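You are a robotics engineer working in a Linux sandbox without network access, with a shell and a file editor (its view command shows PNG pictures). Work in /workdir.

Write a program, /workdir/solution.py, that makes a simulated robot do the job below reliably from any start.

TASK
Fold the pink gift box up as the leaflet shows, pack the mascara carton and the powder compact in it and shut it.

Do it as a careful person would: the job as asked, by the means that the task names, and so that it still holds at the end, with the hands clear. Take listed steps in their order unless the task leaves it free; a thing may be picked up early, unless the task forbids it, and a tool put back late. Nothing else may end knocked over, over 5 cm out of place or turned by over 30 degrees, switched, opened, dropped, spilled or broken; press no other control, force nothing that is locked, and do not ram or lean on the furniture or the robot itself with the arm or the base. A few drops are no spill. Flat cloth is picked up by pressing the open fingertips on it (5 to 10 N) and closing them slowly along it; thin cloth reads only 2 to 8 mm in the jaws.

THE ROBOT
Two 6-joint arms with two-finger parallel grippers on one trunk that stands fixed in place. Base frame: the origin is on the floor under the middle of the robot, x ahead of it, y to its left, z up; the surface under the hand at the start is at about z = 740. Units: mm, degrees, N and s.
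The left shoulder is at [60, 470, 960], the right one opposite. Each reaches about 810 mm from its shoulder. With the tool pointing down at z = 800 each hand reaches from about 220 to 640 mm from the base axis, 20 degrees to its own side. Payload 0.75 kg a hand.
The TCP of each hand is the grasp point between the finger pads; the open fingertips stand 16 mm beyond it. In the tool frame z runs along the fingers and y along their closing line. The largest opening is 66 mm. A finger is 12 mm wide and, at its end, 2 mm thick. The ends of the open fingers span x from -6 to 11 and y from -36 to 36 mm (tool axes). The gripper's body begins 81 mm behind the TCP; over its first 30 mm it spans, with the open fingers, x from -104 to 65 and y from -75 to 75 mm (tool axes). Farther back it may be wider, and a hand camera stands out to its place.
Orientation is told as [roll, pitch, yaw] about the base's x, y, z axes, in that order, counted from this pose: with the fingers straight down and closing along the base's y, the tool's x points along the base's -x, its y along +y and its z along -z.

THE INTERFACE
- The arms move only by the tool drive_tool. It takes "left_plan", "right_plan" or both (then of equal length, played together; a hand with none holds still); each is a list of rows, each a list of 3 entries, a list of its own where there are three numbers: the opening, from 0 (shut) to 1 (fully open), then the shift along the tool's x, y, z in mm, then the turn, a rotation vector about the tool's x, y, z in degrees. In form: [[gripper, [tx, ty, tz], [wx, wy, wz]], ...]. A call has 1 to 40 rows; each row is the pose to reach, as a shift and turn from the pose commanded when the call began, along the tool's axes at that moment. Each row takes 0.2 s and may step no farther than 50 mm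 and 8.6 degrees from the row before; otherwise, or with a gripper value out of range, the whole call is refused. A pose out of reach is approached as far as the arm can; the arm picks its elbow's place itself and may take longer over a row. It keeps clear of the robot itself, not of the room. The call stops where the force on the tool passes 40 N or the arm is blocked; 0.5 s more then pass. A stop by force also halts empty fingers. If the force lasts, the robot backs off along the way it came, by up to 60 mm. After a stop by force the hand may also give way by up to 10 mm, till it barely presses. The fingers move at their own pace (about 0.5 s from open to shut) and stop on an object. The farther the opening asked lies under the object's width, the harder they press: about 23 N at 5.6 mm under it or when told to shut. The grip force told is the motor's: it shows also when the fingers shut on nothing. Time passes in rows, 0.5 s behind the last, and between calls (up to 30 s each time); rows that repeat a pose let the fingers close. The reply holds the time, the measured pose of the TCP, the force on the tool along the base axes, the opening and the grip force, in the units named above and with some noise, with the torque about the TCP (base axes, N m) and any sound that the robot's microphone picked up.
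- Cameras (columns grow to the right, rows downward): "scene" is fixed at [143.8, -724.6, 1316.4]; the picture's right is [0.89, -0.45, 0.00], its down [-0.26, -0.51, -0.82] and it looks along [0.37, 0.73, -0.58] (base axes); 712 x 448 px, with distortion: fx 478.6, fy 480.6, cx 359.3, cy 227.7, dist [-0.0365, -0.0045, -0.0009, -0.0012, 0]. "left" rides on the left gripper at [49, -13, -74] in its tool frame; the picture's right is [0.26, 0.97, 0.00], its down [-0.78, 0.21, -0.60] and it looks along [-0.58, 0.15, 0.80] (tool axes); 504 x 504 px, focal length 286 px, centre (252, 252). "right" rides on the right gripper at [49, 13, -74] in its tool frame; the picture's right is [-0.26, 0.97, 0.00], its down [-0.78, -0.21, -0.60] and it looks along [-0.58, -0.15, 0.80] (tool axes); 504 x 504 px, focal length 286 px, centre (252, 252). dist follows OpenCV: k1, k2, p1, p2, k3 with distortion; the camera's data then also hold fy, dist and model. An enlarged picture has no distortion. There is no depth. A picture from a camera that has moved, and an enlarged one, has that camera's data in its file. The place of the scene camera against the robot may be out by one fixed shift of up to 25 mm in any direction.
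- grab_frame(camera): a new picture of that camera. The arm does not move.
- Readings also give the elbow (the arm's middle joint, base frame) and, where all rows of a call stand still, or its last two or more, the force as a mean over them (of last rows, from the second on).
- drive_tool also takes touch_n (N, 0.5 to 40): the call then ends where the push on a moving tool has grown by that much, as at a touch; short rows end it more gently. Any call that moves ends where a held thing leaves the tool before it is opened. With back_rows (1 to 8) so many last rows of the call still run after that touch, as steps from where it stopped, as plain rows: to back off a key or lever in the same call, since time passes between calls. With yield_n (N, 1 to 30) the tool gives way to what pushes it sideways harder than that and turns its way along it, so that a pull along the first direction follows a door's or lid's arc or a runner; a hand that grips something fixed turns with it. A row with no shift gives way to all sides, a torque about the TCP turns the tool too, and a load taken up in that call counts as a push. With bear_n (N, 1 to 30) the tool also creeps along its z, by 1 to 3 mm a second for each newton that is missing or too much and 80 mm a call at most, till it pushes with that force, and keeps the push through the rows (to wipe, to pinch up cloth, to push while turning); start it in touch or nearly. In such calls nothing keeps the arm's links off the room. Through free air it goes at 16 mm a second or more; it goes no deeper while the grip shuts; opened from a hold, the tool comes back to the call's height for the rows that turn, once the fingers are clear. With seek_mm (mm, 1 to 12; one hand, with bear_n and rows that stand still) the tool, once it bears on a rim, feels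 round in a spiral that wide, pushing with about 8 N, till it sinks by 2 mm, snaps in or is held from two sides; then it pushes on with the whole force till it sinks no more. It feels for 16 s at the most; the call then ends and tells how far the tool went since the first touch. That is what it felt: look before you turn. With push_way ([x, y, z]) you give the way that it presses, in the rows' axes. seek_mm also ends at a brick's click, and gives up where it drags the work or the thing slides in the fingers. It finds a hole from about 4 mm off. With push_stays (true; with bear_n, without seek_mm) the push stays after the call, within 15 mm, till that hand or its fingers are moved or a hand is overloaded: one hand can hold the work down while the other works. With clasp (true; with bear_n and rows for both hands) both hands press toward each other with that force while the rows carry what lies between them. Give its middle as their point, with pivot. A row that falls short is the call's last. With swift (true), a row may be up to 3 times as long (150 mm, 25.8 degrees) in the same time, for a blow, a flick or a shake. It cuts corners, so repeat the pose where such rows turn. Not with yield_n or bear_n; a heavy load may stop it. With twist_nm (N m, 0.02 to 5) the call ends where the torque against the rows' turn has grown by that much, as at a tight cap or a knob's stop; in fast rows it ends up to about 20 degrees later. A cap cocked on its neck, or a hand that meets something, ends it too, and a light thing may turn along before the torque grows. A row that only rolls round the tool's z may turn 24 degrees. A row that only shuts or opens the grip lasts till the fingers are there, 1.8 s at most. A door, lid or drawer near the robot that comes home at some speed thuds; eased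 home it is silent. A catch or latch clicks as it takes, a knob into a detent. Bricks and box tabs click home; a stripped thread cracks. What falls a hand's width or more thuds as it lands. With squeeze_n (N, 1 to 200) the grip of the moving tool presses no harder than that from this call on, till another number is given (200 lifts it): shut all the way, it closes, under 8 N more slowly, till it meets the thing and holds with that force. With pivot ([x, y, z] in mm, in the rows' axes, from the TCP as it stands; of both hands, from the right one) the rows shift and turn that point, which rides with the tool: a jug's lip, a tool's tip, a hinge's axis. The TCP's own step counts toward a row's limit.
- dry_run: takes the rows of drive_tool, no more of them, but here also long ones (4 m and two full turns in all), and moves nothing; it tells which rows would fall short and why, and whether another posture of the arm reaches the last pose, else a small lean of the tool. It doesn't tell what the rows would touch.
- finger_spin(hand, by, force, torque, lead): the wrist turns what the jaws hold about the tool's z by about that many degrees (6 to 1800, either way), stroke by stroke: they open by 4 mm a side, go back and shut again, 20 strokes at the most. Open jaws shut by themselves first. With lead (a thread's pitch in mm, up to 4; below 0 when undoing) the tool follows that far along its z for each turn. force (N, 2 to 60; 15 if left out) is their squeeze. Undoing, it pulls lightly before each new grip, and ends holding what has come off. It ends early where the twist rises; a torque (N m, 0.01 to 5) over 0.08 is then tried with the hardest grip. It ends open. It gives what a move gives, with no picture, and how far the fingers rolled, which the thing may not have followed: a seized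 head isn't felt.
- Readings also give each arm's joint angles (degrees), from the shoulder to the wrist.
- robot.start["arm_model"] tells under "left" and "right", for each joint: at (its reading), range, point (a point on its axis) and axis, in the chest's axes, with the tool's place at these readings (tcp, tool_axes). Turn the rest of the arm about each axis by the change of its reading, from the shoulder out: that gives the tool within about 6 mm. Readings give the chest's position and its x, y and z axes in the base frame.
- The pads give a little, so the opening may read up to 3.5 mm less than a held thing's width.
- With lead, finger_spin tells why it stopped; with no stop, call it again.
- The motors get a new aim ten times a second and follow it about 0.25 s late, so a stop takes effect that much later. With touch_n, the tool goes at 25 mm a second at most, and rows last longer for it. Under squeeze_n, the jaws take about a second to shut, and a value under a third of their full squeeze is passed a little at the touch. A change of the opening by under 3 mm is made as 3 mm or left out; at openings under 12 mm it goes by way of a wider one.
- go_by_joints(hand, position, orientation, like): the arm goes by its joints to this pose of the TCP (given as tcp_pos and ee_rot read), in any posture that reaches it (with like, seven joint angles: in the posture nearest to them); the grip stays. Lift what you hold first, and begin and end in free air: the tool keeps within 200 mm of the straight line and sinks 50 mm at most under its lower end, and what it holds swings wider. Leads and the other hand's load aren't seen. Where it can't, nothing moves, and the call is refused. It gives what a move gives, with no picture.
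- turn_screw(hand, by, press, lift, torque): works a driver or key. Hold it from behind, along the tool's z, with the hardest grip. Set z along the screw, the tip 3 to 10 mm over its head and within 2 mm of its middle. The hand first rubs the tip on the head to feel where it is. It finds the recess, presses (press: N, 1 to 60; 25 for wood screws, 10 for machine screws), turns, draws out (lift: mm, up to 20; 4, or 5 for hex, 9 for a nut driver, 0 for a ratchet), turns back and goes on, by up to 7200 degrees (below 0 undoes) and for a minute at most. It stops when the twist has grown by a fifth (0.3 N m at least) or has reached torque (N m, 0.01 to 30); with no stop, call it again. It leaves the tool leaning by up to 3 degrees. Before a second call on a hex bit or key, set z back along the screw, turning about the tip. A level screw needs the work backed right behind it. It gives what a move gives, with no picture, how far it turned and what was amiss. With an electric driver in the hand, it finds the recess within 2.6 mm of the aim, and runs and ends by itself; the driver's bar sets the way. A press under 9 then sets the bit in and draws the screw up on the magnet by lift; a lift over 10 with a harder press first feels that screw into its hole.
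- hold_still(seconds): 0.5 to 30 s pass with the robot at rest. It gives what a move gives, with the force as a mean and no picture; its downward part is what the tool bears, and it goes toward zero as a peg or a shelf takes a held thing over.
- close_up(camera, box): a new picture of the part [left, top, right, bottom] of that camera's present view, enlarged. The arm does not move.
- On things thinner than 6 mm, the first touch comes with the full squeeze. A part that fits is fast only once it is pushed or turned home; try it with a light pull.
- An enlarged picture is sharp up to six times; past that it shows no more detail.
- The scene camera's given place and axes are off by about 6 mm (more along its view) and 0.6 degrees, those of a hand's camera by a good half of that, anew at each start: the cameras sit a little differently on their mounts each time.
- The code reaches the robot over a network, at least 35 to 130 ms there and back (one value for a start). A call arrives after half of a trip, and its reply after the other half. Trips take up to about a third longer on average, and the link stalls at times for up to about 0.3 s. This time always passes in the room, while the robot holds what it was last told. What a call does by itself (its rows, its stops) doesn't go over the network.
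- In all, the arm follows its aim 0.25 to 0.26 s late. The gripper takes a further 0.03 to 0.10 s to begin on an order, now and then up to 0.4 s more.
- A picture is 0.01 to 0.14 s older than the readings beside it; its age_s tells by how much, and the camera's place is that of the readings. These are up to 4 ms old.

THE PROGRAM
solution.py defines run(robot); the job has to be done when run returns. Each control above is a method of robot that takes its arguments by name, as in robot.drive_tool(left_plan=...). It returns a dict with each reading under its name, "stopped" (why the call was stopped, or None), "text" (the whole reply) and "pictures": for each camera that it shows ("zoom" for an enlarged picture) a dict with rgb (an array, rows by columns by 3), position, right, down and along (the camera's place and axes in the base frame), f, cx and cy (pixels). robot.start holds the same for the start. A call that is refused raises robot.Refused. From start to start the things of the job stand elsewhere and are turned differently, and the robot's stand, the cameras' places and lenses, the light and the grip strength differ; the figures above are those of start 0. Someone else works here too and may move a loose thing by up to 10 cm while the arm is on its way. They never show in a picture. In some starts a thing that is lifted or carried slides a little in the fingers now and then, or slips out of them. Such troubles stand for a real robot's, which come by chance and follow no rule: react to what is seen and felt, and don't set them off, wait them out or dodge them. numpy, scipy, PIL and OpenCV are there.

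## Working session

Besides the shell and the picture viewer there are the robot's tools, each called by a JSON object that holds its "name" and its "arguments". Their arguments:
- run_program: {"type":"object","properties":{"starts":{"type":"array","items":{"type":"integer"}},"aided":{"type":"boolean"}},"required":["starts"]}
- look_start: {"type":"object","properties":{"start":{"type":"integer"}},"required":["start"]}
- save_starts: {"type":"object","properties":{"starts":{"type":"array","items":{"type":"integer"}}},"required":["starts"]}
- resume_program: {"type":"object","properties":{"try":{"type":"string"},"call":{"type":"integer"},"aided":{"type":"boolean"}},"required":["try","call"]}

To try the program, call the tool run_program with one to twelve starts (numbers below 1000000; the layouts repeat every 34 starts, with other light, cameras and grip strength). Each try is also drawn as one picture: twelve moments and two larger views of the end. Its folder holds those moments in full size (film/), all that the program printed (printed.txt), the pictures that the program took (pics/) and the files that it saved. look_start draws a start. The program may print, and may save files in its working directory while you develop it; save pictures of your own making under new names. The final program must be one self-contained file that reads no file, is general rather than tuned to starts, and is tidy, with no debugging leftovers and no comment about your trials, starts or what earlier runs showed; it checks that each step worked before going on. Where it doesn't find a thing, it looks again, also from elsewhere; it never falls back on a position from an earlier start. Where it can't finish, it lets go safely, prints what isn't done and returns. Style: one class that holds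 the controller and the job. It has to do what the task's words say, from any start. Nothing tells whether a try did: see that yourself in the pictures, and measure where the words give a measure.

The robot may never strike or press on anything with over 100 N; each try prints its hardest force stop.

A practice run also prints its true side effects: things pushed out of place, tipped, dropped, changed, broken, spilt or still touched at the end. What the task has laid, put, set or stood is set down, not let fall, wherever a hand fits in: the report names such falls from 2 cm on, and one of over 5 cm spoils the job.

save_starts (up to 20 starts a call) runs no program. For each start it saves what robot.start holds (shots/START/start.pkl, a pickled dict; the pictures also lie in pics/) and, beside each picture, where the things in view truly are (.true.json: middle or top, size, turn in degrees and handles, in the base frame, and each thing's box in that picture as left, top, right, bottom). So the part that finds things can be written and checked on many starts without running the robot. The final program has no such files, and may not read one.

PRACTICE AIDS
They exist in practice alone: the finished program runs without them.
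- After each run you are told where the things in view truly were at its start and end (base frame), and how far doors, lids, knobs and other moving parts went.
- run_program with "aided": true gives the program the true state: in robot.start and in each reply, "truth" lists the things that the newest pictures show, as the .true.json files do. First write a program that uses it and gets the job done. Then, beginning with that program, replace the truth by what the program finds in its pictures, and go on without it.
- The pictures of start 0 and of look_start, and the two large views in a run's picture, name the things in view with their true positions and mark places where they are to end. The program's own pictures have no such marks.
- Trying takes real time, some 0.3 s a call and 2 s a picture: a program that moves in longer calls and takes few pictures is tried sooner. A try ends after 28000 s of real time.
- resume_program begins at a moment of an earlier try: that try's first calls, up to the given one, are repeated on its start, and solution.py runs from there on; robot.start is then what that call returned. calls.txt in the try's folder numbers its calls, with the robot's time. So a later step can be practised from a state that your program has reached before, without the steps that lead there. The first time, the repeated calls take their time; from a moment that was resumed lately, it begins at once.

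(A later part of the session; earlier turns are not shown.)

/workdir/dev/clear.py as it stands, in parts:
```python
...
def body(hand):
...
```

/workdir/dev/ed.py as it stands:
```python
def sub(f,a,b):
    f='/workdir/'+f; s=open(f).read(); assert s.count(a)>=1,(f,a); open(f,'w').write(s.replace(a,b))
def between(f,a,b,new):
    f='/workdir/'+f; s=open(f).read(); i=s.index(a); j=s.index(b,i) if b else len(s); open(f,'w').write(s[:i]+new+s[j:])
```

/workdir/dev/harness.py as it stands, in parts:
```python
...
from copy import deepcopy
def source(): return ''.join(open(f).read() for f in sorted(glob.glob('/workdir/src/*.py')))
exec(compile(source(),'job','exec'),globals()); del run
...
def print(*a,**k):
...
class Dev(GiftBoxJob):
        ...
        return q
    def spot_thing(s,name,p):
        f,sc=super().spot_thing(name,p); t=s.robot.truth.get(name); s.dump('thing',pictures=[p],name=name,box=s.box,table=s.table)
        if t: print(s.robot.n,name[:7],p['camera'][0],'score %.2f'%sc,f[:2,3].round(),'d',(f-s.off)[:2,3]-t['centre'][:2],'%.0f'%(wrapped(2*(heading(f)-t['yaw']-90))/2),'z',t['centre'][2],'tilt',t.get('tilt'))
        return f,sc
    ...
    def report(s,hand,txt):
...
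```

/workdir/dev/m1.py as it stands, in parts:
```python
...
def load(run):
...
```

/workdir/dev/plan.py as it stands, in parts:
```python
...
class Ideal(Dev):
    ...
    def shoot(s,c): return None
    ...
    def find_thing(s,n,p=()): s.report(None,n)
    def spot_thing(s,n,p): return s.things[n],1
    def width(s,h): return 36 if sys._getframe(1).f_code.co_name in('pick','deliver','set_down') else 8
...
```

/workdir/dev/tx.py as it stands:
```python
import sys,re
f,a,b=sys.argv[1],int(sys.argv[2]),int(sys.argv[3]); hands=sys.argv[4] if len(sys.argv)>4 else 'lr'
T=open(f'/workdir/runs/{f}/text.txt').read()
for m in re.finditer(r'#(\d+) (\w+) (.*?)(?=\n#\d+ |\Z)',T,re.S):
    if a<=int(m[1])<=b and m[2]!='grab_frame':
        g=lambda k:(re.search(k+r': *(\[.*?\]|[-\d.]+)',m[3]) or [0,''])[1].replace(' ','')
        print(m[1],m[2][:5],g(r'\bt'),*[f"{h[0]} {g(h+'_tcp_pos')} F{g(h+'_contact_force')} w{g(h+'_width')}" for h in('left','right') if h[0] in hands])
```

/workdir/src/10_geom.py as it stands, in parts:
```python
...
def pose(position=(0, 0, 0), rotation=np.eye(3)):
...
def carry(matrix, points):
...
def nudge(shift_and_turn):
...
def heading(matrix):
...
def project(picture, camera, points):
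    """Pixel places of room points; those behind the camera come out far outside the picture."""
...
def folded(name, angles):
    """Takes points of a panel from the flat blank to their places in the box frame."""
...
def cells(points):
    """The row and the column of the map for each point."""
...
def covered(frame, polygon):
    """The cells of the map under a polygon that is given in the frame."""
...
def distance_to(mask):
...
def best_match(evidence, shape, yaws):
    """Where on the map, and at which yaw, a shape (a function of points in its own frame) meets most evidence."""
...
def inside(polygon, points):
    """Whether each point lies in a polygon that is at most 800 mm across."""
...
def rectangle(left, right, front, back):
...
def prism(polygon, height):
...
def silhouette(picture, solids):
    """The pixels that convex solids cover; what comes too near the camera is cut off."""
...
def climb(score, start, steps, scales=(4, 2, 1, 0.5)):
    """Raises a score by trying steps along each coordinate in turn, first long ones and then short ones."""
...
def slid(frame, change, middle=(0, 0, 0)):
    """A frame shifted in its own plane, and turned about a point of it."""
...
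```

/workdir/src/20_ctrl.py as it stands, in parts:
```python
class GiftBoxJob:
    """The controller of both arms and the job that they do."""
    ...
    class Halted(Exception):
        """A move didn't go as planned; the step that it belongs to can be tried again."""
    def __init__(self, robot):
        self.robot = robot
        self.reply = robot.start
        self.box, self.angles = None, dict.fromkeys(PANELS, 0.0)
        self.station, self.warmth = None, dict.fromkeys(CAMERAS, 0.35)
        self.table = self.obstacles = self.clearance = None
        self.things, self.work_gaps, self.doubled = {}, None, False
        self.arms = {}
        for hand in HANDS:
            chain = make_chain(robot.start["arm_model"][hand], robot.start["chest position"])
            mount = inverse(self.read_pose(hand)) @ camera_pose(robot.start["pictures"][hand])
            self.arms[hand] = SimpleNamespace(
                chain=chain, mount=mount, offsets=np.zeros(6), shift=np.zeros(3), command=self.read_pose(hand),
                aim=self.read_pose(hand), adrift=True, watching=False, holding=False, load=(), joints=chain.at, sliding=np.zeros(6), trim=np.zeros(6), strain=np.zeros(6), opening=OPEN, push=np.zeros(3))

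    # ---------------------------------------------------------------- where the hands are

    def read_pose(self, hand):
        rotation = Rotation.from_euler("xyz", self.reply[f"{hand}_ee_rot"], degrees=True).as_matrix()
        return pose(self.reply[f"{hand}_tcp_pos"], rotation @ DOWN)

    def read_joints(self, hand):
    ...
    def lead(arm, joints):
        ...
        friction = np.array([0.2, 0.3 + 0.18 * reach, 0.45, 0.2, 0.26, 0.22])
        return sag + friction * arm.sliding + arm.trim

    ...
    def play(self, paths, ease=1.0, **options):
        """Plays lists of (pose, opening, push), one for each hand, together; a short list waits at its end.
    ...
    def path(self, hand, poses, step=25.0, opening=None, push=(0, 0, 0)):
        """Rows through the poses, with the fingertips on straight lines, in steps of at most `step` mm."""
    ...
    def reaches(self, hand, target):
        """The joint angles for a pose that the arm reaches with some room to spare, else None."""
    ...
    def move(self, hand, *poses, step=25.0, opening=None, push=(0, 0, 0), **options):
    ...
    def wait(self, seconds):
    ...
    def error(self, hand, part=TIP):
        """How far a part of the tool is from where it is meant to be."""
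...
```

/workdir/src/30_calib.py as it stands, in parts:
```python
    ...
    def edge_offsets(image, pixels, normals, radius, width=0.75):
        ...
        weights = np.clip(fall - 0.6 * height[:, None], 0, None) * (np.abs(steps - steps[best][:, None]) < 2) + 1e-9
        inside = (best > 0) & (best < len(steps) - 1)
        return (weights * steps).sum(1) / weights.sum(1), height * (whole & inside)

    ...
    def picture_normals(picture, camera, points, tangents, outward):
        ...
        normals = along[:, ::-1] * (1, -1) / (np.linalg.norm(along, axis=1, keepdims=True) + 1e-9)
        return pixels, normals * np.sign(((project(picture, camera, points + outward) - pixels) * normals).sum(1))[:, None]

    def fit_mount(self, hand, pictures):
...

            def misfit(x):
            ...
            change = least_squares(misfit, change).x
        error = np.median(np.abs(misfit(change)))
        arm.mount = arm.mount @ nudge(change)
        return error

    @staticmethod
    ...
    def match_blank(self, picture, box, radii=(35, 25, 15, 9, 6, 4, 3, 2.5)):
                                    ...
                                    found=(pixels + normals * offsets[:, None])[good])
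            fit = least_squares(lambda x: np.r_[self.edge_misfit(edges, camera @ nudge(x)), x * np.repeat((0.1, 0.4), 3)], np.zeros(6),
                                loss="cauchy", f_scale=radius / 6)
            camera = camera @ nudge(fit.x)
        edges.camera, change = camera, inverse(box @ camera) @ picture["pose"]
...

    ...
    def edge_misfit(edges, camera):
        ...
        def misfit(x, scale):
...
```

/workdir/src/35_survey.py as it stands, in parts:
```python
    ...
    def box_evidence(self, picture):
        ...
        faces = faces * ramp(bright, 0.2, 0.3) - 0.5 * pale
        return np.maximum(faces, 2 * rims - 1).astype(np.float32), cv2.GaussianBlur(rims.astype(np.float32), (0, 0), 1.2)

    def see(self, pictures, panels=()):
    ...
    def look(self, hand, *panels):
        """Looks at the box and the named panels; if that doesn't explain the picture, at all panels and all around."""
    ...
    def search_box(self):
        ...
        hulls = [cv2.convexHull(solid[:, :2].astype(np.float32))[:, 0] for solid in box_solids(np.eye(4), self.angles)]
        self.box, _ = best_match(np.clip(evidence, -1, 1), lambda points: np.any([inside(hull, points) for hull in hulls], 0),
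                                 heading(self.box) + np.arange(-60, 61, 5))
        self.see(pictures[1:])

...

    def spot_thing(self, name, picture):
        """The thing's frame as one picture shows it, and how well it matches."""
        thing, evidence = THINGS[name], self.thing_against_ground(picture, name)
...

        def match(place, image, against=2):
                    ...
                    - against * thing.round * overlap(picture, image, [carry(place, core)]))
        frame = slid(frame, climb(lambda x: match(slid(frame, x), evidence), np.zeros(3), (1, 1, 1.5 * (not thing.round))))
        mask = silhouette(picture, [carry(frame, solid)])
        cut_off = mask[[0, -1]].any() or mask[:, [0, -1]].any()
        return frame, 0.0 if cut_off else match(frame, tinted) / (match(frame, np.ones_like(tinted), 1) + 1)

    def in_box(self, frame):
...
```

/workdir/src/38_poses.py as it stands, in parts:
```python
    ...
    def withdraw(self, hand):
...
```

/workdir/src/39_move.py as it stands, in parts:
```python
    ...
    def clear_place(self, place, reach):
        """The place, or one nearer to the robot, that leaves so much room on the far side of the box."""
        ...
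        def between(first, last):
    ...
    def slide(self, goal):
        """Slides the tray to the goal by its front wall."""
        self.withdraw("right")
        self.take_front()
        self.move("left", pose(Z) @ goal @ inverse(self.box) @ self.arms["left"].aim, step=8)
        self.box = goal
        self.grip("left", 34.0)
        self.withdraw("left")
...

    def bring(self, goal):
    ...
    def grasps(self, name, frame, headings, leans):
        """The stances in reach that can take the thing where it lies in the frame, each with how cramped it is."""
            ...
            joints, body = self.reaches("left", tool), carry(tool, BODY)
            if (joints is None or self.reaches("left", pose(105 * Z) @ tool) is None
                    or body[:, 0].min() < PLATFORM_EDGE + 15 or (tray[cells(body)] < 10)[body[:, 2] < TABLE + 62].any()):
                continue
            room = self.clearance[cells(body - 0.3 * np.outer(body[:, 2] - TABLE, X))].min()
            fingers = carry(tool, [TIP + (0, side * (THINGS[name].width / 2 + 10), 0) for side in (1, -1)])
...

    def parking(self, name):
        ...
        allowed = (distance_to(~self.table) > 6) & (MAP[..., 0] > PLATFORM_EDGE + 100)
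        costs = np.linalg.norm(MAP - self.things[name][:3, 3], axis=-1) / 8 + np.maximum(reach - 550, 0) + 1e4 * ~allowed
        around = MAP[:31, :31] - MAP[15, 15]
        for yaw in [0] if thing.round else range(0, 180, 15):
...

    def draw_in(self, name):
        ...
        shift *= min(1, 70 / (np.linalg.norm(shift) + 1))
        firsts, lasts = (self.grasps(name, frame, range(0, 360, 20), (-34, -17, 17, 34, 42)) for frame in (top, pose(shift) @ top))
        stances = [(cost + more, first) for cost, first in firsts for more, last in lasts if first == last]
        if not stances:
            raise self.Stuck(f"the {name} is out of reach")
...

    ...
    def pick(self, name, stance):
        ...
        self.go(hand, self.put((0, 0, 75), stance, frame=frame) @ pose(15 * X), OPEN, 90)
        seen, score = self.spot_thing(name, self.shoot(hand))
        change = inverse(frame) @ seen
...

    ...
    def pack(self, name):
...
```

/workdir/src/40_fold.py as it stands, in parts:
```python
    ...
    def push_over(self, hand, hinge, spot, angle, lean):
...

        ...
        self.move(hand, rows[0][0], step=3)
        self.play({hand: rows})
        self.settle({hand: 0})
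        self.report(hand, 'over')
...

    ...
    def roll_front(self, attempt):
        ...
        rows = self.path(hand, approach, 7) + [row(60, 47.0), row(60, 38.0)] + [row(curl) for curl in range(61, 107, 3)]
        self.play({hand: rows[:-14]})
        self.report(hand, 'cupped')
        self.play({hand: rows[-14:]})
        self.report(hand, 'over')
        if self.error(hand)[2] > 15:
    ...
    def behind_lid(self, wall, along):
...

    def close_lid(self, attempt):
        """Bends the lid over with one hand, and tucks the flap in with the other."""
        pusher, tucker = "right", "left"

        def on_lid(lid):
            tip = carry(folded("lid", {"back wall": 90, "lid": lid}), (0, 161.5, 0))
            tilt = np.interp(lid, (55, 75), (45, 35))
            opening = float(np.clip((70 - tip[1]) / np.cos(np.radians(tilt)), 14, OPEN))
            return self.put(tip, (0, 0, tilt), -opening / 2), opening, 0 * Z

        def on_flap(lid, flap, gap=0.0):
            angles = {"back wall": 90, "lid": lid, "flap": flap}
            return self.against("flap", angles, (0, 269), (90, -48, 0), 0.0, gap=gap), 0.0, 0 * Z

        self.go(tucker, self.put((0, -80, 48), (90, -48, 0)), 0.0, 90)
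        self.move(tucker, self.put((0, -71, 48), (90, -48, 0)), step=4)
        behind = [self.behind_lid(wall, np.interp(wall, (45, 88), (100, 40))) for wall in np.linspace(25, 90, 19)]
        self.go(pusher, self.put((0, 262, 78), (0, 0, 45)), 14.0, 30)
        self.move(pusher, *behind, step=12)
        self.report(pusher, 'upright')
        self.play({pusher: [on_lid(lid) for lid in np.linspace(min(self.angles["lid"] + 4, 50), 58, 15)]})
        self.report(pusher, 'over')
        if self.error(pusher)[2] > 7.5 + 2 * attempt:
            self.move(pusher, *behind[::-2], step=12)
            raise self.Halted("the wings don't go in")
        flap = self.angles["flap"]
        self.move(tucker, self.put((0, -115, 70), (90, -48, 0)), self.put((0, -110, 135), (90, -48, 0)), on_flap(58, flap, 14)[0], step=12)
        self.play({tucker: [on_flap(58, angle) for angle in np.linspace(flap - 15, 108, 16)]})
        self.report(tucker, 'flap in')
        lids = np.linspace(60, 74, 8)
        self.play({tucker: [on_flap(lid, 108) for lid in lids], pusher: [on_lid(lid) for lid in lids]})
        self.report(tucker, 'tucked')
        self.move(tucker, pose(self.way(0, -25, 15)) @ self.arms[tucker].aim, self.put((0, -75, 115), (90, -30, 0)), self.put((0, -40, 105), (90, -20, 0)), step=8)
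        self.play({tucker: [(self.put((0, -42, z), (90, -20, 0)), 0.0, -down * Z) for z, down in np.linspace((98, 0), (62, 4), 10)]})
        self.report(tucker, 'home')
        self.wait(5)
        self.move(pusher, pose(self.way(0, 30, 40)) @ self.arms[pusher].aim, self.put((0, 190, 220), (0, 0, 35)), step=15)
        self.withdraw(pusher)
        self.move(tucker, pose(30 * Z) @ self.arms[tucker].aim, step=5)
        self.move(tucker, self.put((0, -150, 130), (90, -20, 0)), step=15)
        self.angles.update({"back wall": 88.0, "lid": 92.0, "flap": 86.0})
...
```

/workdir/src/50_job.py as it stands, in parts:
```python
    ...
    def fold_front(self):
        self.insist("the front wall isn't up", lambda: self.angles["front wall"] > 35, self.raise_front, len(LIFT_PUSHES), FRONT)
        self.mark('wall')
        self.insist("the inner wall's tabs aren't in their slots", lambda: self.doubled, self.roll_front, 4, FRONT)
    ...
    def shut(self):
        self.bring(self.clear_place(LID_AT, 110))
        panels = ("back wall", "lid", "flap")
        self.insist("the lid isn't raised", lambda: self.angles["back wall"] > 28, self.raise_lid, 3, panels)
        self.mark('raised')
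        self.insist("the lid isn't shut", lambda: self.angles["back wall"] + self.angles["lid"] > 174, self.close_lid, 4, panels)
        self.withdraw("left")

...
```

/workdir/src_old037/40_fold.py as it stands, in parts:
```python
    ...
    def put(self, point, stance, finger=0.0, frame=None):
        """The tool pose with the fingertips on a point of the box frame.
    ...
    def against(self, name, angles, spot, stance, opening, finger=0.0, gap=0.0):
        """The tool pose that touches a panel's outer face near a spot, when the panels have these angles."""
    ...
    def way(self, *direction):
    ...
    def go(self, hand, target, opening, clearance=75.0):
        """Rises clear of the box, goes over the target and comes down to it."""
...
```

```bash
cd /workdir; sed -n '/mark mapped/,/mark lay_out/p' runs/058_start83/log.txt | grep -v "score 0.00" | cut -c1-130; echo; sed -n '/mark fold_lid_flaps/,/mark pack_both/p' runs/058_start81/log.txt | cut -c1-130; grep -B4 -A5 "didn't get down\|shut on nothing" runs/058_start{76,80,88,89,91}/log.txt -h | cut -c1-130
```

```text
== mark mapped call 31 t 46.0 real 41
33 mascara l score 0.82 [348. 141.] d [-0.4  0.2] 0 z 749.0 tilt 0
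near mascara carton 0.0 [ 1.  -0.6] 0.0 (180, 22, 0)
39 mascara l score 0.82 [348. 140.] d [ 0.1 -0.3] 0 z 749.0 tilt 0
41 mascara l score 0.81 [347. 140.] d [-0.9 -0.3] 0 z 749.0 tilt 0
near mascara carton 0.0 [ 1.5 -0.6] 0.0 (180, 22, 0)
47 mascara l score 0.82 [348. 140.] d [ 0.1 -0.3] 0 z 749.0 tilt 0
49 mascara l score 0.82 [348. 140.] d [ 0.1 -0.3] 0 z 749.0 tilt 0
near mascara carton 0.0 [-1.   0.6] 0.0 (0, 22, 0)
55 mascara l score 0.82 [348. 140.] d [ 0.1 -0.3] 0 z 749.0 tilt 0
57 mascara l score 0.83 [348. 140.] d [ 0.1 -0.3] 0 z 749.0 tilt 0
near mascara carton 0.0 [-1.   0.6] 0.0 (0, 22, 0)
63 mascara l score 0.82 [348. 140.] d [ 0.1 -0.8] 0 z 749.0 tilt 0
65 mascara l score 0.82 [348. 140.] d [-0.4 -0.3] 0 z 749.0 tilt 0
68 mascara l score 0.84 [348. 140.] d [ 0.1 -0.8] 0 z 749.0 tilt 0
near mascara carton 0.84 [ 0.5 -0.5] 0.0 (180, 0, 0)
80 mascara l score 0.81 [337. 210.] d [-0.2 -0.6] 0 z 749.0 tilt 0
82 powder  l score 0.86 [404.  56.] d [-0.9  0.2] 10 z 749.0 tilt 0
85 powder  l score 0.81 [405.  56.] d [ 0.1 -0.3] 10 z 749.0 tilt 0
near powder compact 0.81 [ 1.  -0.5] 0 (120, -12, 0)
97 powder  l score 0.83 [444. 209.] d [ 0.1 -0.8] 40 z 749.0 tilt 0
drag {'r': (0, 30)} 503,-239,145 > 427,-89,145
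109 see r   |  box 435,-103,147 d=0,-1,-0.3 
drag {'l': (55, -95), 'r': (0, 215)} 436,-104,147 > 397,-80,180
127 see r   |  box 404,-81,174 d=0,-1,-0.0 
drag {'l': (0, -95), 'r': (0, 215)} 405,-82,174 > 397,-80,180
145 see r   |  box 395,-78,178 d=0,-1,-0.2 
calibrated 12 0.4694800129822525
off [ 0.8 -1.1] -0.0 [array([-0.7, -0.2, -0.1,  2.7, -0.1, -2. ]), array([ 0. , -0.3,  0.1, -0. , -0.1,  0.8])]
175 mascara l score 0.85 [336. 210.] d [-0.6  0.5] 1 z 749.0 tilt 0
175 powder  l score 0.73 [444. 208.] d [ 0.2 -0.9] 40 z 749.0 tilt 0
== mark lay_out call 175 t 277.7 real 268

== mark fold_lid_flaps call 430 t 847.8 real 1031
434 see l   |  box 390,92,180 d=-2,-0,0.2 
436 mascara l score 0.81 [565.  88.] d [-0.1  1.2] 0 z 749.0 tilt 0
444 mascara l score 0.85 [516. 131.] d [-0.   1.9] 1 z 749.0 tilt 0
447 see l   |  box 390,92,180 d=-0,0,0.2 
449 mascara l score 0.79 [515. 131.] d [-0.2  1.4] 0 z 749.0 tilt 0
452 mascara l score 0.73 [515. 129.] d [-0.7 -0.5] 0 z 749.0 tilt 0
near mascara carton 0.73 [-2. -0.] 0.25 (0, 0, 0)
458 confirm 0.01 [14.9  0. ] 1.0
the mascara carton wasn't set down: the box isn't where it was
468 mascara l score 0.80 [516. 131.] d [-0.4  0.2] 1 z 749.0 tilt 0
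471 see l   |  box 377,91,181 d=-1,-0,-0.8 
473 mascara l score 0.79 [516. 131.] d [-1.  -0.1] 0 z 749.0 tilt 0
476 mascara l score 0.83 [515. 131.] d [-1.2 -0.6] 0 z 749.0 tilt 0
near mascara carton 0.83 [-0.5  0. ] 0.0 (180, 0, 0)
489 mascara l score 0.80 [374.  62.] d [ 2.3 -1.2] -0 z 752.0 tilt 0
492 see l   |  box 377,91,181 d=-0,-1,-0.4 
494 powder  l score 0.82 [502. 215.] d [-1.2  0.8] -80 z 749.0 tilt 0
497 powder  l score 0.78 [503. 214.] d [-0.7  0.3] -80 z 749.0 tilt 0
near powder compact 0.78 [ 0.5 -0.5] 0 (90, -22, 0)
503 confirm 0.06 [-3.1  2.5] -0.6
510 powder  l score 0.74 [374. 110.] d [ 0.3 -1.7] -81 z 752.0 tilt 0
512 mascara l score 0.80 [374.  61.] d [ 1.8 -1.2] 0 z 752.0 tilt 0
514 powder  l score 0.74 [374. 111.] d [ 0.3 -1.2] -81 z 752.0 tilt 0
== mark pack_both call 514 t 1004.0 real 1162
440 see l   | fbe=72 box 385,94,180 d=-1,0,0.6 
442 powder  l score 0.92 [280. 196.] d [ 0.9 -0.2] -4 z 749.0 tilt 0
445 powder  l score 0.84 [280. 196.] d [ 0.9 -0.7] -4 z 749.0 tilt 0
near powder compact 0.84 [ 0.  -0.5] 0 (180, -12, 0)
the powder compact isn't packed: the fingers shut on nothing
459 see r  q0.03 |  box 395,91,177 d=-1,-1,-0.6 
463 see l   |  box 395,91,177 d=-1,1,-0.2 
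465 powder  l score 0.91 [333. 240.] d [ 0.4 -0.2] -4 z 749.0 tilt 0
468 powder  l score 0.87 [333. 240.] d [ 0.4 -0.2] -4 z 749.0 tilt 0
near powder compact 0.87 [0. 0.] 0 (150, 0, 0)
--
431 see l   |  box 384,96,181 d=1,1,0.4 
433 powder  l score 0.82 [270. 203.] d [1.7 1.1] 73 z 749.0 tilt 0
436 powder  l score 0.63 [270. 203.] d [1.7 1.1] 73 z 749.0 tilt 0
near powder compact 0.63 [0. 0.] 0 (180, -22, 0)
the powder compact isn't packed: the hand didn't get down to the powder compact
448 see r  q0.03 |  box 397,93,178 d=-0,-1,0.4 
452 see l   |  box 397,93,178 d=-1,1,0.6 
454 powder  l score 0.85 [241. 148.] d [1.2 2.1] 74 z 749.0 tilt 0
457 powder  l score 0.57 [241. 147.] d [1.2 1.1] 74 z 749.0 tilt 0
near powder compact 0.57 [ 0. -1.] 0 (210, -22, 0)
--
511 see l   |  box 387,90,179 d=-3,0,-0.6 
513 powder  l score 0.84 [334. 210.] d [-3.2 -1.2] 23 z 749.0 tilt 0
516 powder  l score 0.82 [333. 210.] d [-4.2 -0.7] 23 z 749.0 tilt 0
near powder compact 0.82 [-1.   0.5] 0 (120, 0, 0)
the powder compact isn't packed: the fingers shut on nothing
530 see r  q0.04 |  box 387,90,179 d=-3,-1,-0.6 
534 see l   |  box 387,90,179 d=-3,1,-0.6 
536 powder  l score 0.77 [388. 198.] d [-3.7 -0.2] 24 z 749.0 tilt 0
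539 powder  l score 0.73 [388. 200.] d [-4.7  0.8] 24 z 749.0 tilt 0
near powder compact 0.73 [-1.  1.] 0 (90, 0, 0)
```

```bash
cd /workdir; grep -B3 -A4 "wasn't set down: stopped" runs/058_start{76,80,88,89,91,90}/log.txt -h | cut -c1-130; python3 dev/tx.py 058_start83 490 497 l; cat dev/w3.py
```

```text
565 mascara l score 0.84 [585. 249.] d [-1.3 -0. ] 0 z 749.0 tilt 0
near mascara carton 0.84 [-0.5  0.9] 0.0 (0, 0, 0)
STOP 569 stopped in row 5 (left hand): the held thing left the tool; the commanded pose is now the measured one
the mascara carton wasn't set down: stopped in row 5 (left hand): the held thing left the tool; the commanded pose is now the meas
575 mascara l score 0.83 [586. 248.] d [-1.5  0.4] 0 z 749.0 tilt 0
578 see l   |  box 391,92,179 d=-1,1,-0.4 
580 mascara l score 0.83 [586. 248.] d [-2.   0.6] 0 z 749.0 tilt 0
583 mascara l score 0.83 [586. 248.] d [-2.   0.6] 0 z 749.0 tilt 0
490 drive 929.4 l [339.5,210.5,761.3] F[2.4,-1.1,3.3] w60.1
491 drive 932.2 l [338.2,210.0,759.6] F[-1.0,-0.4,1.9] w35.4
492 drive 933.4 l [338.2,210.0,759.6] F[0.8,-0.6,2.6] w35.4
493 drive 935.7 l [339.9,210.4,830.0] F[-1.0,1.7,0.0] w15.1
494 drive 936.9 l [339.4,210.3,830.1] F[1.1,-1.2,1.5] w0.3
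495 drive 938.4 l [339.7,210.5,830.2] F[-0.5,1.2,0.4] w66.0
496 drive 939.2 l [338.6,210.9,831.7] F[-0.6,2.1,-4.8] w66.0
497 go_by 940.0 l [339.3,210.2,832.4] F[-0.2,2.0,-4.6] w66.0
from harness import *
j=Dev.__new__(Dev); rows=[]
for f in sorted(g for p in sys.argv[1:] for g in glob.glob(f'/workdir/runs/{p}/thing_*.pkl')):
    d=pickle.load(open(f,'rb')); name=d['name']
    if 'table' not in d: continue
    j.warmth,j.box,j.table=d['warmth'],d['box'],d['table']; j.arms={h:SimpleNamespace(mount=m) for h,m in d['mounts'].items()}
    p=d['pictures'][0]; fr,sc=GiftBoxJob.spot_thing(j,name,p); t=d['truth'].get(name)
    if not t: continue
    e=np.linalg.norm((fr-d['off'])[:2,3]-t['centre'][:2]); px=project(p,p["pose"],np.add(t["centre"],d["off"][:3,3])[None])[0]; vis=(abs(px-252)<205).all() and j.unhidden(p)[int(px[1]),int(px[0])]>0; rows.append((name[0],p["camera"][0],sc,e,f[14:],vis,px.round()))
for n in 'mp':
    r=[x for x in rows if x[0]==n and x[1]!='s']
    print(n,'good',len([x for x in r if x[3]<8 and x[2]>0.55]))
    print(n,'bad',[(round(x[2],2),round(x[3]),x[4]) for x in r if x[3]>=8 and x[2]>0.15])
    print(n,'scene',[(round(x[2],2),round(x[3])) for x in rows if x[0]==n and x[1]=='s'])
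    print(n,'missed',[(round(x[2],2),round(x[3]),x[4],x[6]) for x in r if x[5] and x[2]<0.55])
    g=np.array([x[2:4] for x in r if x[3]<8 and x[2]>0.3]); print(n,'score pct',np.percentile(g[:,0],(1,5,50,95)).round(2).tolist(),'err pct',np.percentile(g[:,1],(50,90,99)))
```

```bash
cd /workdir; python3 - <<'E'
import sys; sys.path.insert(0,'dev')
from ed import *
sub('src/35_survey.py','''        mask = silhouette(picture, [carry(frame, solid)])
        cut_off = mask[[0, -1]].any() or mask[:, [0, -1]].any()
        return frame, 0.0 if cut_off else match(frame, tinted) / (match(frame, np.ones_like(tinted), 1) + 1)
''','''        pixels = project(picture, picture["pose"], carry(frame, solid))
        cut_off = (pixels < -overhang).any() or (pixels > np.add(picture["rgb"].shape[1::-1], overhang)).any()
        return frame, 0.0 if cut_off else match(frame, tinted) / (match(frame, np.ones_like(tinted), 1) + 1)
''')
sub('src/35_survey.py','''    def spot_thing(self, name, picture):
        """The thing's frame as one picture shows it, and how well it matches."""''','''    def spot_thing(self, name, picture, overhang=-2):
        """The thing's frame as one picture shows it, and how well it matches; it may overhang the picture by so many pixels."""''')
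sub('src/39_move.py','self.spot_thing(name, self.shoot(hand))','self.spot_thing(name, self.shoot(hand), 120)')
sub('dev/harness.py','''def spot_thing(s,name,p):
        f,sc=super().spot_thing(name,p)''','''def spot_thing(s,name,p,*a):
        f,sc=super().spot_thing(name,p,*a)''')
sub('dev/plan.py','def spot_thing(s,n,p):','def spot_thing(s,n,p,*a):')
sub('src/50_job.py','''        self.withdraw("right")
        for name in THINGS:
            self.pack(name)
''','''        self.withdraw("right")
        self.work_gaps = distance_to(covered(self.box, rectangle(-110, 110, -95, 310)))
        for name in THINGS:
            self.pack(name)
''')
E
cd dev; python3 - <<'E'
from harness import *
j=Dev.__new__(Dev)
for f in sorted(glob.glob('/workdir/runs/058_start83/thing_003[4-9].pkl')+glob.glob('/workdir/runs/058_start83/thing_005[0-3].pkl')):
    d=pickle.load(open(f,'rb')); name=d['name']
    j.warmth,j.box,j.table=d['warmth'],d['box'],d['table']; j.arms={h:SimpleNamespace(mount=m) for h,m in d['mounts'].items()}
    p=d['pictures'][0]; fr,sc=GiftBoxJob.spot_thing(j,name,p,120)
    px=project(p,p['pose'],carry(fr,prism(THINGS[name].outline,18))); print(f[-14:],round(sc,2),fr[:2,3],px.min(0),px.max(0))
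E
```

```text
thing_0036.pkl 0.87 [348.5 140.5] [208.7 -28.3] [351.3 216.3]
thing_0039.pkl 0.82 [348.  140.5] [218.8  80.7] [281.8 212.9]
thing_0052.pkl 0.84 [347. 141.] [211.9 -28.1] [355.6 215.8]
```

```bash
cd /workdir; python3 - <<'E'
import sys; sys.path.insert(0,'dev')
from ed import *
sub('src/39_move.py','self.shoot(hand), 120)','self.shoot(hand), 70)')
sub('src/40_fold.py','''        self.play({hand: rows[:-14]})
        self.report(hand, 'cupped')
        self.play({hand: rows[-14:]})
''','''        self.play({hand: rows})
''')
sub('src/50_job.py','''        self.bring(self.clear_place(LID_AT, 110))
''','''        self.station = self.clear_place(LID_AT, 110)
''')
E
cat > dev/build.py <<'E'
"""Joins src/*.py into the one-file program, without the practice hooks."""
import glob,re,ast,sys,collections
s=''.join(open(f).read() for f in sorted(glob.glob('/workdir/src/*.py')))
s=''.join(l for l in s.splitlines(True) if not re.match(r'\s*(self\.(report|note|mark)\(|print\("(calibrated|near)")',l))
s=re.sub(r'\n{4,}','\n\n\n',s); s=re.sub(r'\n\n\n(    (#|def|@))',r'\n\n\1',s)
t=ast.parse(s); out=sys.argv[1] if len(sys.argv)>1 else '/workdir/final.py'; open(out,'w').write(s)
for k,l in enumerate(s.splitlines(),1):
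    if len(l)>120: print('long',k,l.strip()[:70])
words=collections.Counter(re.findall(r'\w+',s))
defs=[n.name for n in ast.walk(t) if isinstance(n,ast.FunctionDef)]+[n.id for n in ast.walk(t) if isinstance(n,ast.Name) and isinstance(n.ctx,ast.Store)]+[a.asname or a.name for n in ast.walk(t) if isinstance(n,(ast.Import,ast.ImportFrom)) for a in n.names]
print('once',sorted({d for d in defs if words[d]<2}),len(s.splitlines()),'lines')
for f in ast.walk(t):
    if isinstance(f,ast.FunctionDef):
        st={n.id for n in ast.walk(f) if isinstance(n,ast.Name) and isinstance(n.ctx,ast.Store)}|{a.arg for a in f.args.args}; ld={n.id for n in ast.walk(f) if isinstance(n,ast.Name) and isinstance(n.ctx,ast.Load)}
        if st-ld-{'_','self','attempt'}: print('unused in',f.name,st-ld)
E
python3 dev/build.py
```

```text
long 402 aim=self.read_pose(hand), adrift=True, watching=False, holding=False, 
long 620 return pixels, normals * np.sign(((project(picture, camera, points + o
long 684 fit = least_squares(lambda x: np.r_[self.edge_misfit(edges, camera @ n
long 812 return np.maximum(faces, 2 * rims - 1).astype(np.float32), cv2.Gaussia
long 874 self.box, _ = best_match(np.clip(evidence, -1, 1), lambda points: np.a
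long 887 """The thing's frame as one picture shows it, and how well it matches;
long 901 frame = slid(frame, climb(lambda x: match(slid(frame, x), evidence), n
long 1157 or body[:, 0].min() < PLATFORM_EDGE + 15 or (tray[cells(body)] < 10)[b
long 1171 costs = np.linalg.norm(MAP - self.things[name][:3, 3], axis=-1) / 8 + 
long 1184 firsts, lasts = (self.grasps(name, frame, range(0, 360, 20), (-34, -17
long 1542 self.move(tucker, self.put((0, -115, 70), (90, -48, 0)), self.put((0, 
long 1546 self.move(tucker, pose(self.way(0, -25, 15)) @ self.arms[tucker].aim, 
long 1547 self.play({tucker: [(self.put((0, -42, z), (90, -20, 0)), 0.0, -down *
long 1549 self.move(pusher, pose(self.way(0, 30, 40)) @ self.arms[pusher].aim, s
long 1586 self.insist("the front wall isn't up", lambda: self.angles["front wall
long 1614 self.insist("the lid isn't shut", lambda: self.angles["back wall"] + s
once ['__init__'] 1645 lines
```

```bash
cd /workdir; python3 - <<'E'
import sys; sys.path.insert(0,'dev')
from ed import *
between('src/20_ctrl.py','                chain=chain, mount=mount, offsets','    # ---------------------------------------------------------------- where the hands are','''                chain=chain, mount=mount, offsets=np.zeros(6), shift=np.zeros(3),  # its model and calibration
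                command=self.read_pose(hand), aim=self.read_pose(hand), joints=chain.at, opening=OPEN,  # last told
                push=np.zeros(3), strain=np.zeros(6), sliding=np.zeros(6),  # what the command is ahead of the aim for
                adrift=True, watching=False, holding=False, load=())

''')
sub('src/20_ctrl.py',' + arm.trim','')
sub('src/30_calib.py','''        return pixels, normals * np.sign(((project(picture, camera, points + outward) - pixels) * normals).sum(1))[:, None]
''','''        away = project(picture, camera, points + outward) - pixels
        return pixels, normals * np.sign((away * normals).sum(1))[:, None]
''')
sub('src/30_calib.py','''            fit = least_squares(lambda x: np.r_[self.edge_misfit(edges, camera @ nudge(x)), x * np.repeat((0.1, 0.4), 3)], np.zeros(6),
                                loss="cauchy", f_scale=radius / 6)
''','''            fit = least_squares(lambda x: np.r_[self.edge_misfit(edges, camera @ nudge(x)), 0.1 * x[:3], 0.4 * x[3:]],
                                np.zeros(6), loss="cauchy", f_scale=radius / 6)
''')
sub('src/30_calib.py','''        error = np.median(np.abs(misfit(change)))
        arm.mount = arm.mount @ nudge(change)
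        return error
''','''        arm.mount = arm.mount @ nudge(change)
''')
sub('src/30_calib.py','''        inside = (best > 0) & (best < len(steps) - 1)
        return (weights * steps).sum(1) / weights.sum(1), height * (whole & inside)''','''        within = (best > 0) & (best < len(steps) - 1)
        return (weights * steps).sum(1) / weights.sum(1), height * (whole & within)''')
sub('src/35_survey.py','''        return np.maximum(faces, 2 * rims - 1).astype(np.float32), cv2.GaussianBlur(rims.astype(np.float32), (0, 0), 1.2)
''','''        faces, rims = np.maximum(faces, 2 * rims - 1).astype(np.float32), rims.astype(np.float32)
        return faces, cv2.GaussianBlur(rims, (0, 0), 1.2)
''')
sub('src/35_survey.py','''        self.box, _ = best_match(np.clip(evidence, -1, 1), lambda points: np.any([inside(hull, points) for hull in hulls], 0),
                                 heading(self.box) + np.arange(-60, 61, 5))
''','''        self.box, _ = best_match(np.clip(evidence, -1, 1),
                                 lambda points: np.any([inside(hull, points) for hull in hulls], axis=0),
                                 heading(self.box) + np.arange(-60, 61, 5))
''')
sub('src/35_survey.py','''and how well it matches; it may overhang the picture by so many pixels."""''','''and how well it matches.

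        It doesn't match at all if it overhangs the picture's border by more than so many pixels."""''')
sub('src/35_survey.py','''        frame = slid(frame, climb(lambda x: match(slid(frame, x), evidence), np.zeros(3), (1, 1, 1.5 * (not thing.round))))
''','''        steps = (1, 1, 0 if thing.round else 1.5)
        frame = slid(frame, climb(lambda x: match(slid(frame, x), evidence), np.zeros(3), steps))
''')
sub('src/39_move.py','''            if (joints is None or self.reaches("left", pose(105 * Z) @ tool) is None
                    or body[:, 0].min() < PLATFORM_EDGE + 15 or (tray[cells(body)] < 10)[body[:, 2] < TABLE + 62].any()):
                continue
''','''            collides = body[:, 0].min() < PLATFORM_EDGE + 15 or (tray[cells(body)] < 10)[body[:, 2] < TABLE + 62].any()
            if collides or joints is None or self.reaches("left", pose(105 * Z) @ tool) is None:
                continue
''')
sub('src/39_move.py','''        costs = np.linalg.norm(MAP - self.things[name][:3, 3], axis=-1) / 8 + np.maximum(reach - 550, 0) + 1e4 * ~allowed
''','''        distance = np.linalg.norm(MAP - self.things[name][:3, 3], axis=-1)
        costs = distance / 8 + np.maximum(reach - 550, 0) + 1e4 * ~allowed
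''')
sub('src/39_move.py','''        firsts, lasts = (self.grasps(name, frame, range(0, 360, 20), (-34, -17, 17, 34, 42)) for frame in (top, pose(shift) @ top))
''','''        firsts, lasts = (self.grasps(name, frame, range(0, 360, 20), (-34, -17, 17, 34, 42))
                         for frame in (top, pose(shift) @ top))
''')
between('src/40_fold.py','    def close_lid(self, attempt):',None,'''    def close_lid(self, attempt):
        """Bends the lid over with one hand, and tucks the flap in with the other."""
        pusher, tucker = "right", "left"

        def on_lid(lid):
            tip = carry(folded("lid", {"back wall": 90, "lid": lid}), (0, 161.5, 0))
            tilt = np.interp(lid, (55, 75), (45, 35))
            opening = float(np.clip((70 - tip[1]) / np.cos(np.radians(tilt)), 14, OPEN))
            return self.put(tip, (0, 0, tilt), -opening / 2), opening, 0 * Z

        def on_flap(lid, flap, gap=0.0):
            angles = {"back wall": 90, "lid": lid, "flap": flap}
            return self.against("flap", angles, (0, 269), (90, -48, 0), 0.0, gap=gap), 0.0, 0 * Z

        def in_front(along, height, lean=-48):
            return self.put((0, along, height), (90, lean, 0))

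        # The tucking hand backs the front wall while the other one bends the lid till the wings are in.
        self.go(tucker, in_front(-80, 48), 0.0, 90)
        self.move(tucker, in_front(-71, 48), step=4)
        behind = [self.behind_lid(wall, np.interp(wall, (45, 88), (100, 40))) for wall in np.linspace(25, 90, 19)]
        self.go(pusher, self.put((0, 262, 78), (0, 0, 45)), 14.0, 30)
        self.move(pusher, *behind, step=12)
        self.report(pusher, 'upright')
        self.play({pusher: [on_lid(lid) for lid in np.linspace(min(self.angles["lid"] + 4, 50), 58, 15)]})
        self.report(pusher, 'over')
        if self.error(pusher)[2] > 7.5 + 2 * attempt:
            self.move(pusher, *behind[::-2], step=12)
            raise self.Halted("the wings don't go in")

        # It then bends the flap in, and guides it behind the front wall as the lid comes down.
        flap, lids = self.angles["flap"], np.linspace(60, 74, 8)
        self.move(tucker, in_front(-115, 70), in_front(-110, 135), on_flap(58, flap, 14)[0], step=12)
        self.play({tucker: [on_flap(58, angle) for angle in np.linspace(flap - 15, 108, 16)]})
        self.report(tucker, 'flap in')
        self.play({tucker: [on_flap(lid, 108) for lid in lids], pusher: [on_lid(lid) for lid in lids]})
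        self.report(tucker, 'tucked')

        # At last it presses the lid home, and lets go after the other hand.
        self.move(tucker, pose(self.way(0, -25, 15)) @ self.arms[tucker].aim, in_front(-75, 115, -30),
                  in_front(-40, 105, -20), step=8)
        self.play({tucker: [(in_front(-42, height, -20), 0.0, -down * Z)
                            for height, down in np.linspace((98, 0), (62, 4), 10)]})
        self.report(tucker, 'home')
        self.wait(5)
        self.move(pusher, pose(self.way(0, 30, 40)) @ self.arms[pusher].aim, self.put((0, 190, 220), (0, 0, 35)),
                  step=15)
        self.withdraw(pusher)
        self.move(tucker, pose(30 * Z) @ self.arms[tucker].aim, step=5)
        self.move(tucker, in_front(-150, 130, -20), step=15)
        self.angles.update({"back wall": 88.0, "lid": 92.0, "flap": 86.0})
        self.wait(5)
        self.look("left", "lid", "back wall")
''')
sub('src/50_job.py','''self.raise_front, len(LIFT_PUSHES), FRONT)''','''self.raise_front,
                    len(LIFT_PUSHES), FRONT)''')
sub('src/50_job.py','''> 174, self.close_lid, 4, panels)''','''> 174,
                    self.close_lid, 4, panels)''')
E
python3 dev/build.py; cd dev; timeout 500 python3 p5.py 038_start22 9 2>&1 | tail -4; cp ../final.py ../solution.py
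```

```text
once ['__init__'] 1665 lines
== raised 3067 
== shut 3302 
DONE 0.0 {}
16.503780364990234 {'mascara carton': array([388.,  57.]), 'powder compact': array([388., 106.])}
```

{"name": "run_program", "arguments": {"starts": [102,103,104,105,106,108,111,112,113,116]}}

```text
start 102: the program ran to its end; ended at 996 s after 453 calls; force stops 0; side effects: none; picture: runs/064_start102/film.png
truly, at the start (base frame, mm): pink gift box middle [338.0, -35.0, 741.0], turned 171.0 degrees; mascara carton middle [433.0, 225.0, 749.0], turned -116.0 degrees; pink gift box inside top [337.0, -36.0, 743.0], turned 171.0 degrees; powder compact middle [297.0, 215.0, 749.0], turned -151.0 degrees; pink gift box back wall middle [323.0, -128.0, 741.0], turned to -0.0 degrees (shut 90.0, open 0.0); pink gift box left back ear middle [431.0, -143.0, 741.0], turned to 0.0 degrees (shut 90.0, open 0.0); pink gift box left side middle [446.0, -51.0, 741.0], turned to -0.0 degrees (shut 90.0, open 0.0); pink gift box right back ear middle [216.0, -110.0, 741.0], turned to 0.0 degrees (shut 90.0, open 0.0); pink gift box lid middle [310.0, -216.0, 741.0], turned to -0.0 degrees (shut 90.0, open 0.0); pink gift box right side middle [230.0, -18.0, 741.0], turned to -0.0 degrees (shut 90.0, open 0.0); pink gift box front wall middle [352.0, 59.0, 741.0], turned to -0.0 degrees (shut 90.0, open 0.0); pink gift box left lid wing middle [406.0, -234.0, 741.0], turned to 0.0 degrees (shut 90.0, open 0.0); pink gift box right lid wing middle [213.0, -204.0, 741.0], turned to 0.0 degrees (shut 90.0, open 0.0); pink gift box left front ear middle [460.0, 40.0, 741.0], turned to -0.0 degrees (shut 90.0, open 0.0); pink gift box wall top middle [357.0, 89.0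, 741.0], turned to -0.0 degrees (shut 90.0, open 0.0); pink gift box right front ear middle [244.0, 73.0, 741.0], turned to -0.0 degrees (shut 90.0, open 0.0)
truly, at the end (base frame, mm): pink gift box middle [392.0, 0.0, 741.0], turned -179.0 degrees; pink gift box inside top [392.0, -2.0, 743.0], turned -179.0 degrees; gold flat bead middle [356.0, 410.0, 750.0], turned -90.0 degrees; yellow square bead middle [406.0, 410.0, 752.0], turned -90.0 degrees; teal bottle cap middle [331.0, -465.0, 758.0], turned -90.0 degrees; pink gift box wall top middle [391.0, 63.0, 797.0], turned to 85.9 degrees (shut 90.0, open 0.0); teal round bead middle [356.0, 460.0, 753.0], turned -90.0 degrees; purple bottle cap middle [396.0, -465.0, 758.0], turned -90.0 degrees; pink square bead middle [456.0, 410.0, 752.0], turned -90.0 degrees; pink gift box right back ear middle [341.0, -64.0, 768.0], turned to 89.5 degrees (shut 90.0, open 0.0); white round bead middle [406.0, 460.0, 753.0], turned -90.0 degrees; pink gift box front wall middle [391.0, 67.0, 769.0], turned to 89.5 degrees (shut 90.0, open 0.0); pink gift box back wall middle [393.0, -68.0, 769.0], turned to 87.9 degrees (shut 90.0, open 0.0); pink gift box inner wall middle [391.0, 60.0, 770.0], turned to 93.3 degrees (shut 90.0, open 0.0); pink gift box lid flap middle [391.0, 55.0, 767.0], turned to 84.9 degrees (shut 90.0, open 0.0); charm ring middle [456.0, 460.0, 762.0], turned -90.0 degrees
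truly, parts that move: pink gift box back wall turns from 90 (shut) to 0 (open) degrees: -0 at the start, -0.3 to 90.5 on the way, 87.9 at the end; pink gift box left back ear turns from 90 (shut) to 0 (open) degrees: 0 at the start, -73.2 to 149.9 on the way, 89.5 at the end; pink gift box left side turns from 90 (shut) to 0 (open) degrees: -0 at the start, -0 to 159.4 on the way, 91 at the end; pink gift box right back ear turns from 90 (shut) to 0 (open) degrees: 0 at the start, -70.4 to 149.3 on the way, 89.5 at the end; pink gift box lid turns from 90 (shut) to 0 (open) degrees: -0 at the start, -0.1 to 94.9 on the way, 94.9 at the end; pink gift box right side turns from 90 (shut) to 0 (open) degrees: -0 at the start, -0 to 158.5 on the way, 91 at the end; pink gift box front wall turns from 90 (shut) to 0 (open) degrees: -0 at the start, -0 to 90.4 on the way, 89.5 at the end; pink gift box left lid wing turns from 90 (shut) to 0 (open) degrees: 0 at the start, 0 to 163.8 on the way, 95.5 at the end
The box is folded, packed and shut.

start 103: the program ran to its end; ended at 996 s after 452 calls; force stops 0; side effects: none; picture: runs/064_start103/film.png
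truly, at the start (base frame, mm): pink gift box middle [437.0, -137.0, 741.0], turned -173.0 degrees; mascara carton middle [475.0, 168.0, 749.0], turned -108.0 degrees; pink gift box inside top [437.0, -139.0, 743.0], turned -173.0 degrees; powder compact middle [532.0, 76.0, 749.0], turned -156.0 degrees; pink gift box right back ear middle [340.0, -242.0, 741.0], turned to 0.0 degrees (shut 90.0, open 0.0); pink gift box right side middle [328.0, -150.0, 741.0], turned to -0.0 degrees (shut 90.0, open 0.0); pink gift box back wall middle [448.0, -231.0, 741.0], turned to -0.0 degrees (shut 90.0, open 0.0); pink gift box right lid wing middle [363.0, -334.0, 741.0], turned to 0.0 degrees (shut 90.0, open 0.0); pink gift box right front ear middle [317.0, -59.0, 741.0], turned to -0.0 degrees (shut 90.0, open 0.0); pink gift box lid middle [459.0, -319.0, 741.0], turned to -0.0 degrees (shut 90.0, open 0.0); pink gift box front wall middle [425.0, -43.0, 741.0], turned to -0.0 degrees (shut 90.0, open 0.0); pink gift box inner wall middle [418.0, 17.0, 741.0], turned to -0.0 degrees (shut 90.0, open 0.0); pink gift box left back ear middle [556.0, -215.0, 741.0], turned to 0.0 degrees (shut 90.0, open 0.0); pink gift box wall top middle [421.0, -13.0, 741.0], turned to -0.0 degrees (shut 90.0, open 0.0); pink gift box left side middle [545.0, -124.0, 741.0], turned to -0.0 degrees (shut 90.0, open 0.0); pink gift box left lid wing middle [556.0, -310.0, 741.0], turned to 0.0 degrees (shut 90.0, open 0.0)
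truly, at the end (base frame, mm): pink gift box middle [388.0, -5.0, 741.0], turned -180.0 degrees; pink gift box inside top [388.0, -6.0, 743.0], turned -180.0 degrees; gold flat bead middle [456.0, 310.0, 750.0], turned -90.0 degrees; teal round bead middle [456.0, 360.0, 753.0], turned -90.0 degrees; pink gift box wall top middle [387.0, 59.0, 797.0], turned to 82.4 degrees (shut 90.0, open 0.0); pink gift box right back ear middle [336.0, -68.0, 769.0], turned to 89.5 degrees (shut 90.0, open 0.0); yellow square bead middle [506.0, 310.0, 752.0], turned -90.0 degrees; pink gift box front wall middle [387.0, 62.0, 769.0], turned to 89.5 degrees (shut 90.0, open 0.0); pink gift box back wall middle [388.0, -72.0, 769.0], turned to 87.8 degrees (shut 90.0, open 0.0); white round bead middle [506.0, 360.0, 753.0], turned -90.0 degrees; pink gift box inner wall middle [387.0, 55.0, 770.0], turned to 96.8 degrees (shut 90.0, open 0.0); pink gift box lid flap middle [387.0, 51.0, 771.0], turned to 86.4 degrees (shut 90.0, open 0.0); pink gift box lid middle [388.0, -12.0, 795.0], turned to 93.5 degrees (shut 90.0, open 0.0); pink square bead middle [556.0, 310.0, 752.0], turned -90.0 degrees; pink gift box right lid wing middle [312.0, -10.0, 775.0], turned to 93.8 degrees (shut 90.0, open 0.0); charm ring middle [556.0, 360.0, 762.0], turned -90.0 degrees
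truly, parts that move: pink gift box right back ear turns from 90 (shut) to 0 (open) degrees: 0 at the start, -64.2 to 145.5 on the way, 89.5 at the end; pink gift box right side turns from 90 (shut) to 0 (open) degrees: -0 at the start, -0 to 156.7 on the way, 90.4 at the end; pink gift box back wall turns from 90 (shut) to 0 (open) degrees: -0 at the start, -0.8 to 90.5 on the way, 87.8 at the end; pink gift box right lid wing turns from 90 (shut) to 0 (open) degrees: 0 at the start, 0 to 160.6 on the way, 93.8 at the end; pink gift box right front ear turns from 90 (shut) to 0 (open) degrees: -0 at the start, -64.2 to 147.8 on the way, 89.6 at the end; pink gift box lid turns from 90 (shut) to 0 (open) degrees: -0 at the start, -0.2 to 93.5 on the way, 93.5 at the end; pink gift box front wall turns from 90 (shut) to 0 (open) degrees: -0 at the start, -0 to 90.4 on the way, 89.5 at the end; pink gift box inner wall turns from 90 (shut) to 0 (open) degrees: -0 at the start, -0 to 108.7 on the way, 96.8 at the end
The box is folded, packed and shut.

start 104: the program ran to its end; ended at 1002 s after 455 calls; force stops 0; side effects: none; picture: runs/064_start104/film.png
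truly, at the start (base frame, mm): pink gift box middle [418.0, -45.0, 741.0], turned -149.0 degrees; mascara carton middle [593.0, 157.0, 749.0], turned -128.0 degrees; pink gift box inside top [419.0, -47.0, 743.0], turned -149.0 degrees; powder compact middle [377.0, 197.0, 749.0], turned 96.0 degrees; pink gift box right side middle [324.0, -101.0, 741.0], turned to -0.0 degrees (shut 90.0, open 0.0); pink gift box right front ear middle [277.0, -21.0, 741.0], turned to -0.0 degrees (shut 90.0, open 0.0); pink gift box right back ear middle [371.0, -181.0, 741.0], turned to 0.0 degrees (shut 90.0, open 0.0); pink gift box front wall middle [370.0, 36.0, 741.0], turned to -0.0 degrees (shut 90.0, open 0.0); pink gift box back wall middle [466.0, -127.0, 741.0], turned to -0.0 degrees (shut 90.0, open 0.0); pink gift box wall top middle [354.0, 62.0, 741.0], turned to -0.0 degrees (shut 90.0, open 0.0); pink gift box inner wall middle [339.0, 88.0, 741.0], turned to -0.0 degrees (shut 90.0, open 0.0); pink gift box left side middle [512.0, 10.0, 741.0], turned to -0.0 degrees (shut 90.0, open 0.0); pink gift box right lid wing middle [429.0, -255.0, 741.0], turned to 0.0 degrees (shut 90.0, open 0.0); pink gift box left front ear middle [465.0, 90.0, 741.0], turned to -0.0 degrees (shut 90.0, open 0.0); pink gift box lid middle [511.0, -203.0, 741.0], turned to -0.0 degrees (shut 90.0, open 0.0); pink gift box left back ear middle [559.0, -70.0, 741.0], turned to 0.0 degrees (shut 90.0, open 0.0)
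truly, at the end (base frame, mm): pink gift box middle [390.0, 5.0, 741.0], turned 180.0 degrees; pink gift box inside top [390.0, 3.0, 743.0], turned 180.0 degrees; gold flat bead middle [456.0, 360.0, 750.0], turned -90.0 degrees; pink gift box wall top middle [390.0, 68.0, 797.0], turned to 83.8 degrees (shut 90.0, open 0.0); teal round bead middle [456.0, 410.0, 753.0], turned -90.0 degrees; pink gift box front wall middle [390.0, 71.0, 769.0], turned to 89.5 degrees (shut 90.0, open 0.0); pink gift box back wall middle [390.0, -63.0, 769.0], turned to 87.9 degrees (shut 90.0, open 0.0); pink gift box inner wall middle [390.0, 64.0, 770.0], turned to 95.4 degrees (shut 90.0, open 0.0); yellow square bead middle [506.0, 360.0, 752.0], turned -90.0 degrees; pink gift box lid flap middle [390.0, 60.0, 769.0], turned to 85.7 degrees (shut 90.0, open 0.0); white round bead middle [506.0, 410.0, 753.0], turned -90.0 degrees; pink gift box lid middle [390.0, -2.0, 794.0], turned to 94.1 degrees (shut 90.0, open 0.0); pink gift box right lid wing middle [315.0, 0.0, 774.0], turned to 96.6 degrees (shut 90.0, open 0.0); pink gift box right side middle [309.0, 5.0, 769.0], turned to 91.0 degrees (shut 90.0, open 0.0); pink square bead middle [556.0, 360.0, 752.0], turned -90.0 degrees; charm ring middle [556.0, 410.0, 762.0], turned -90.0 degrees
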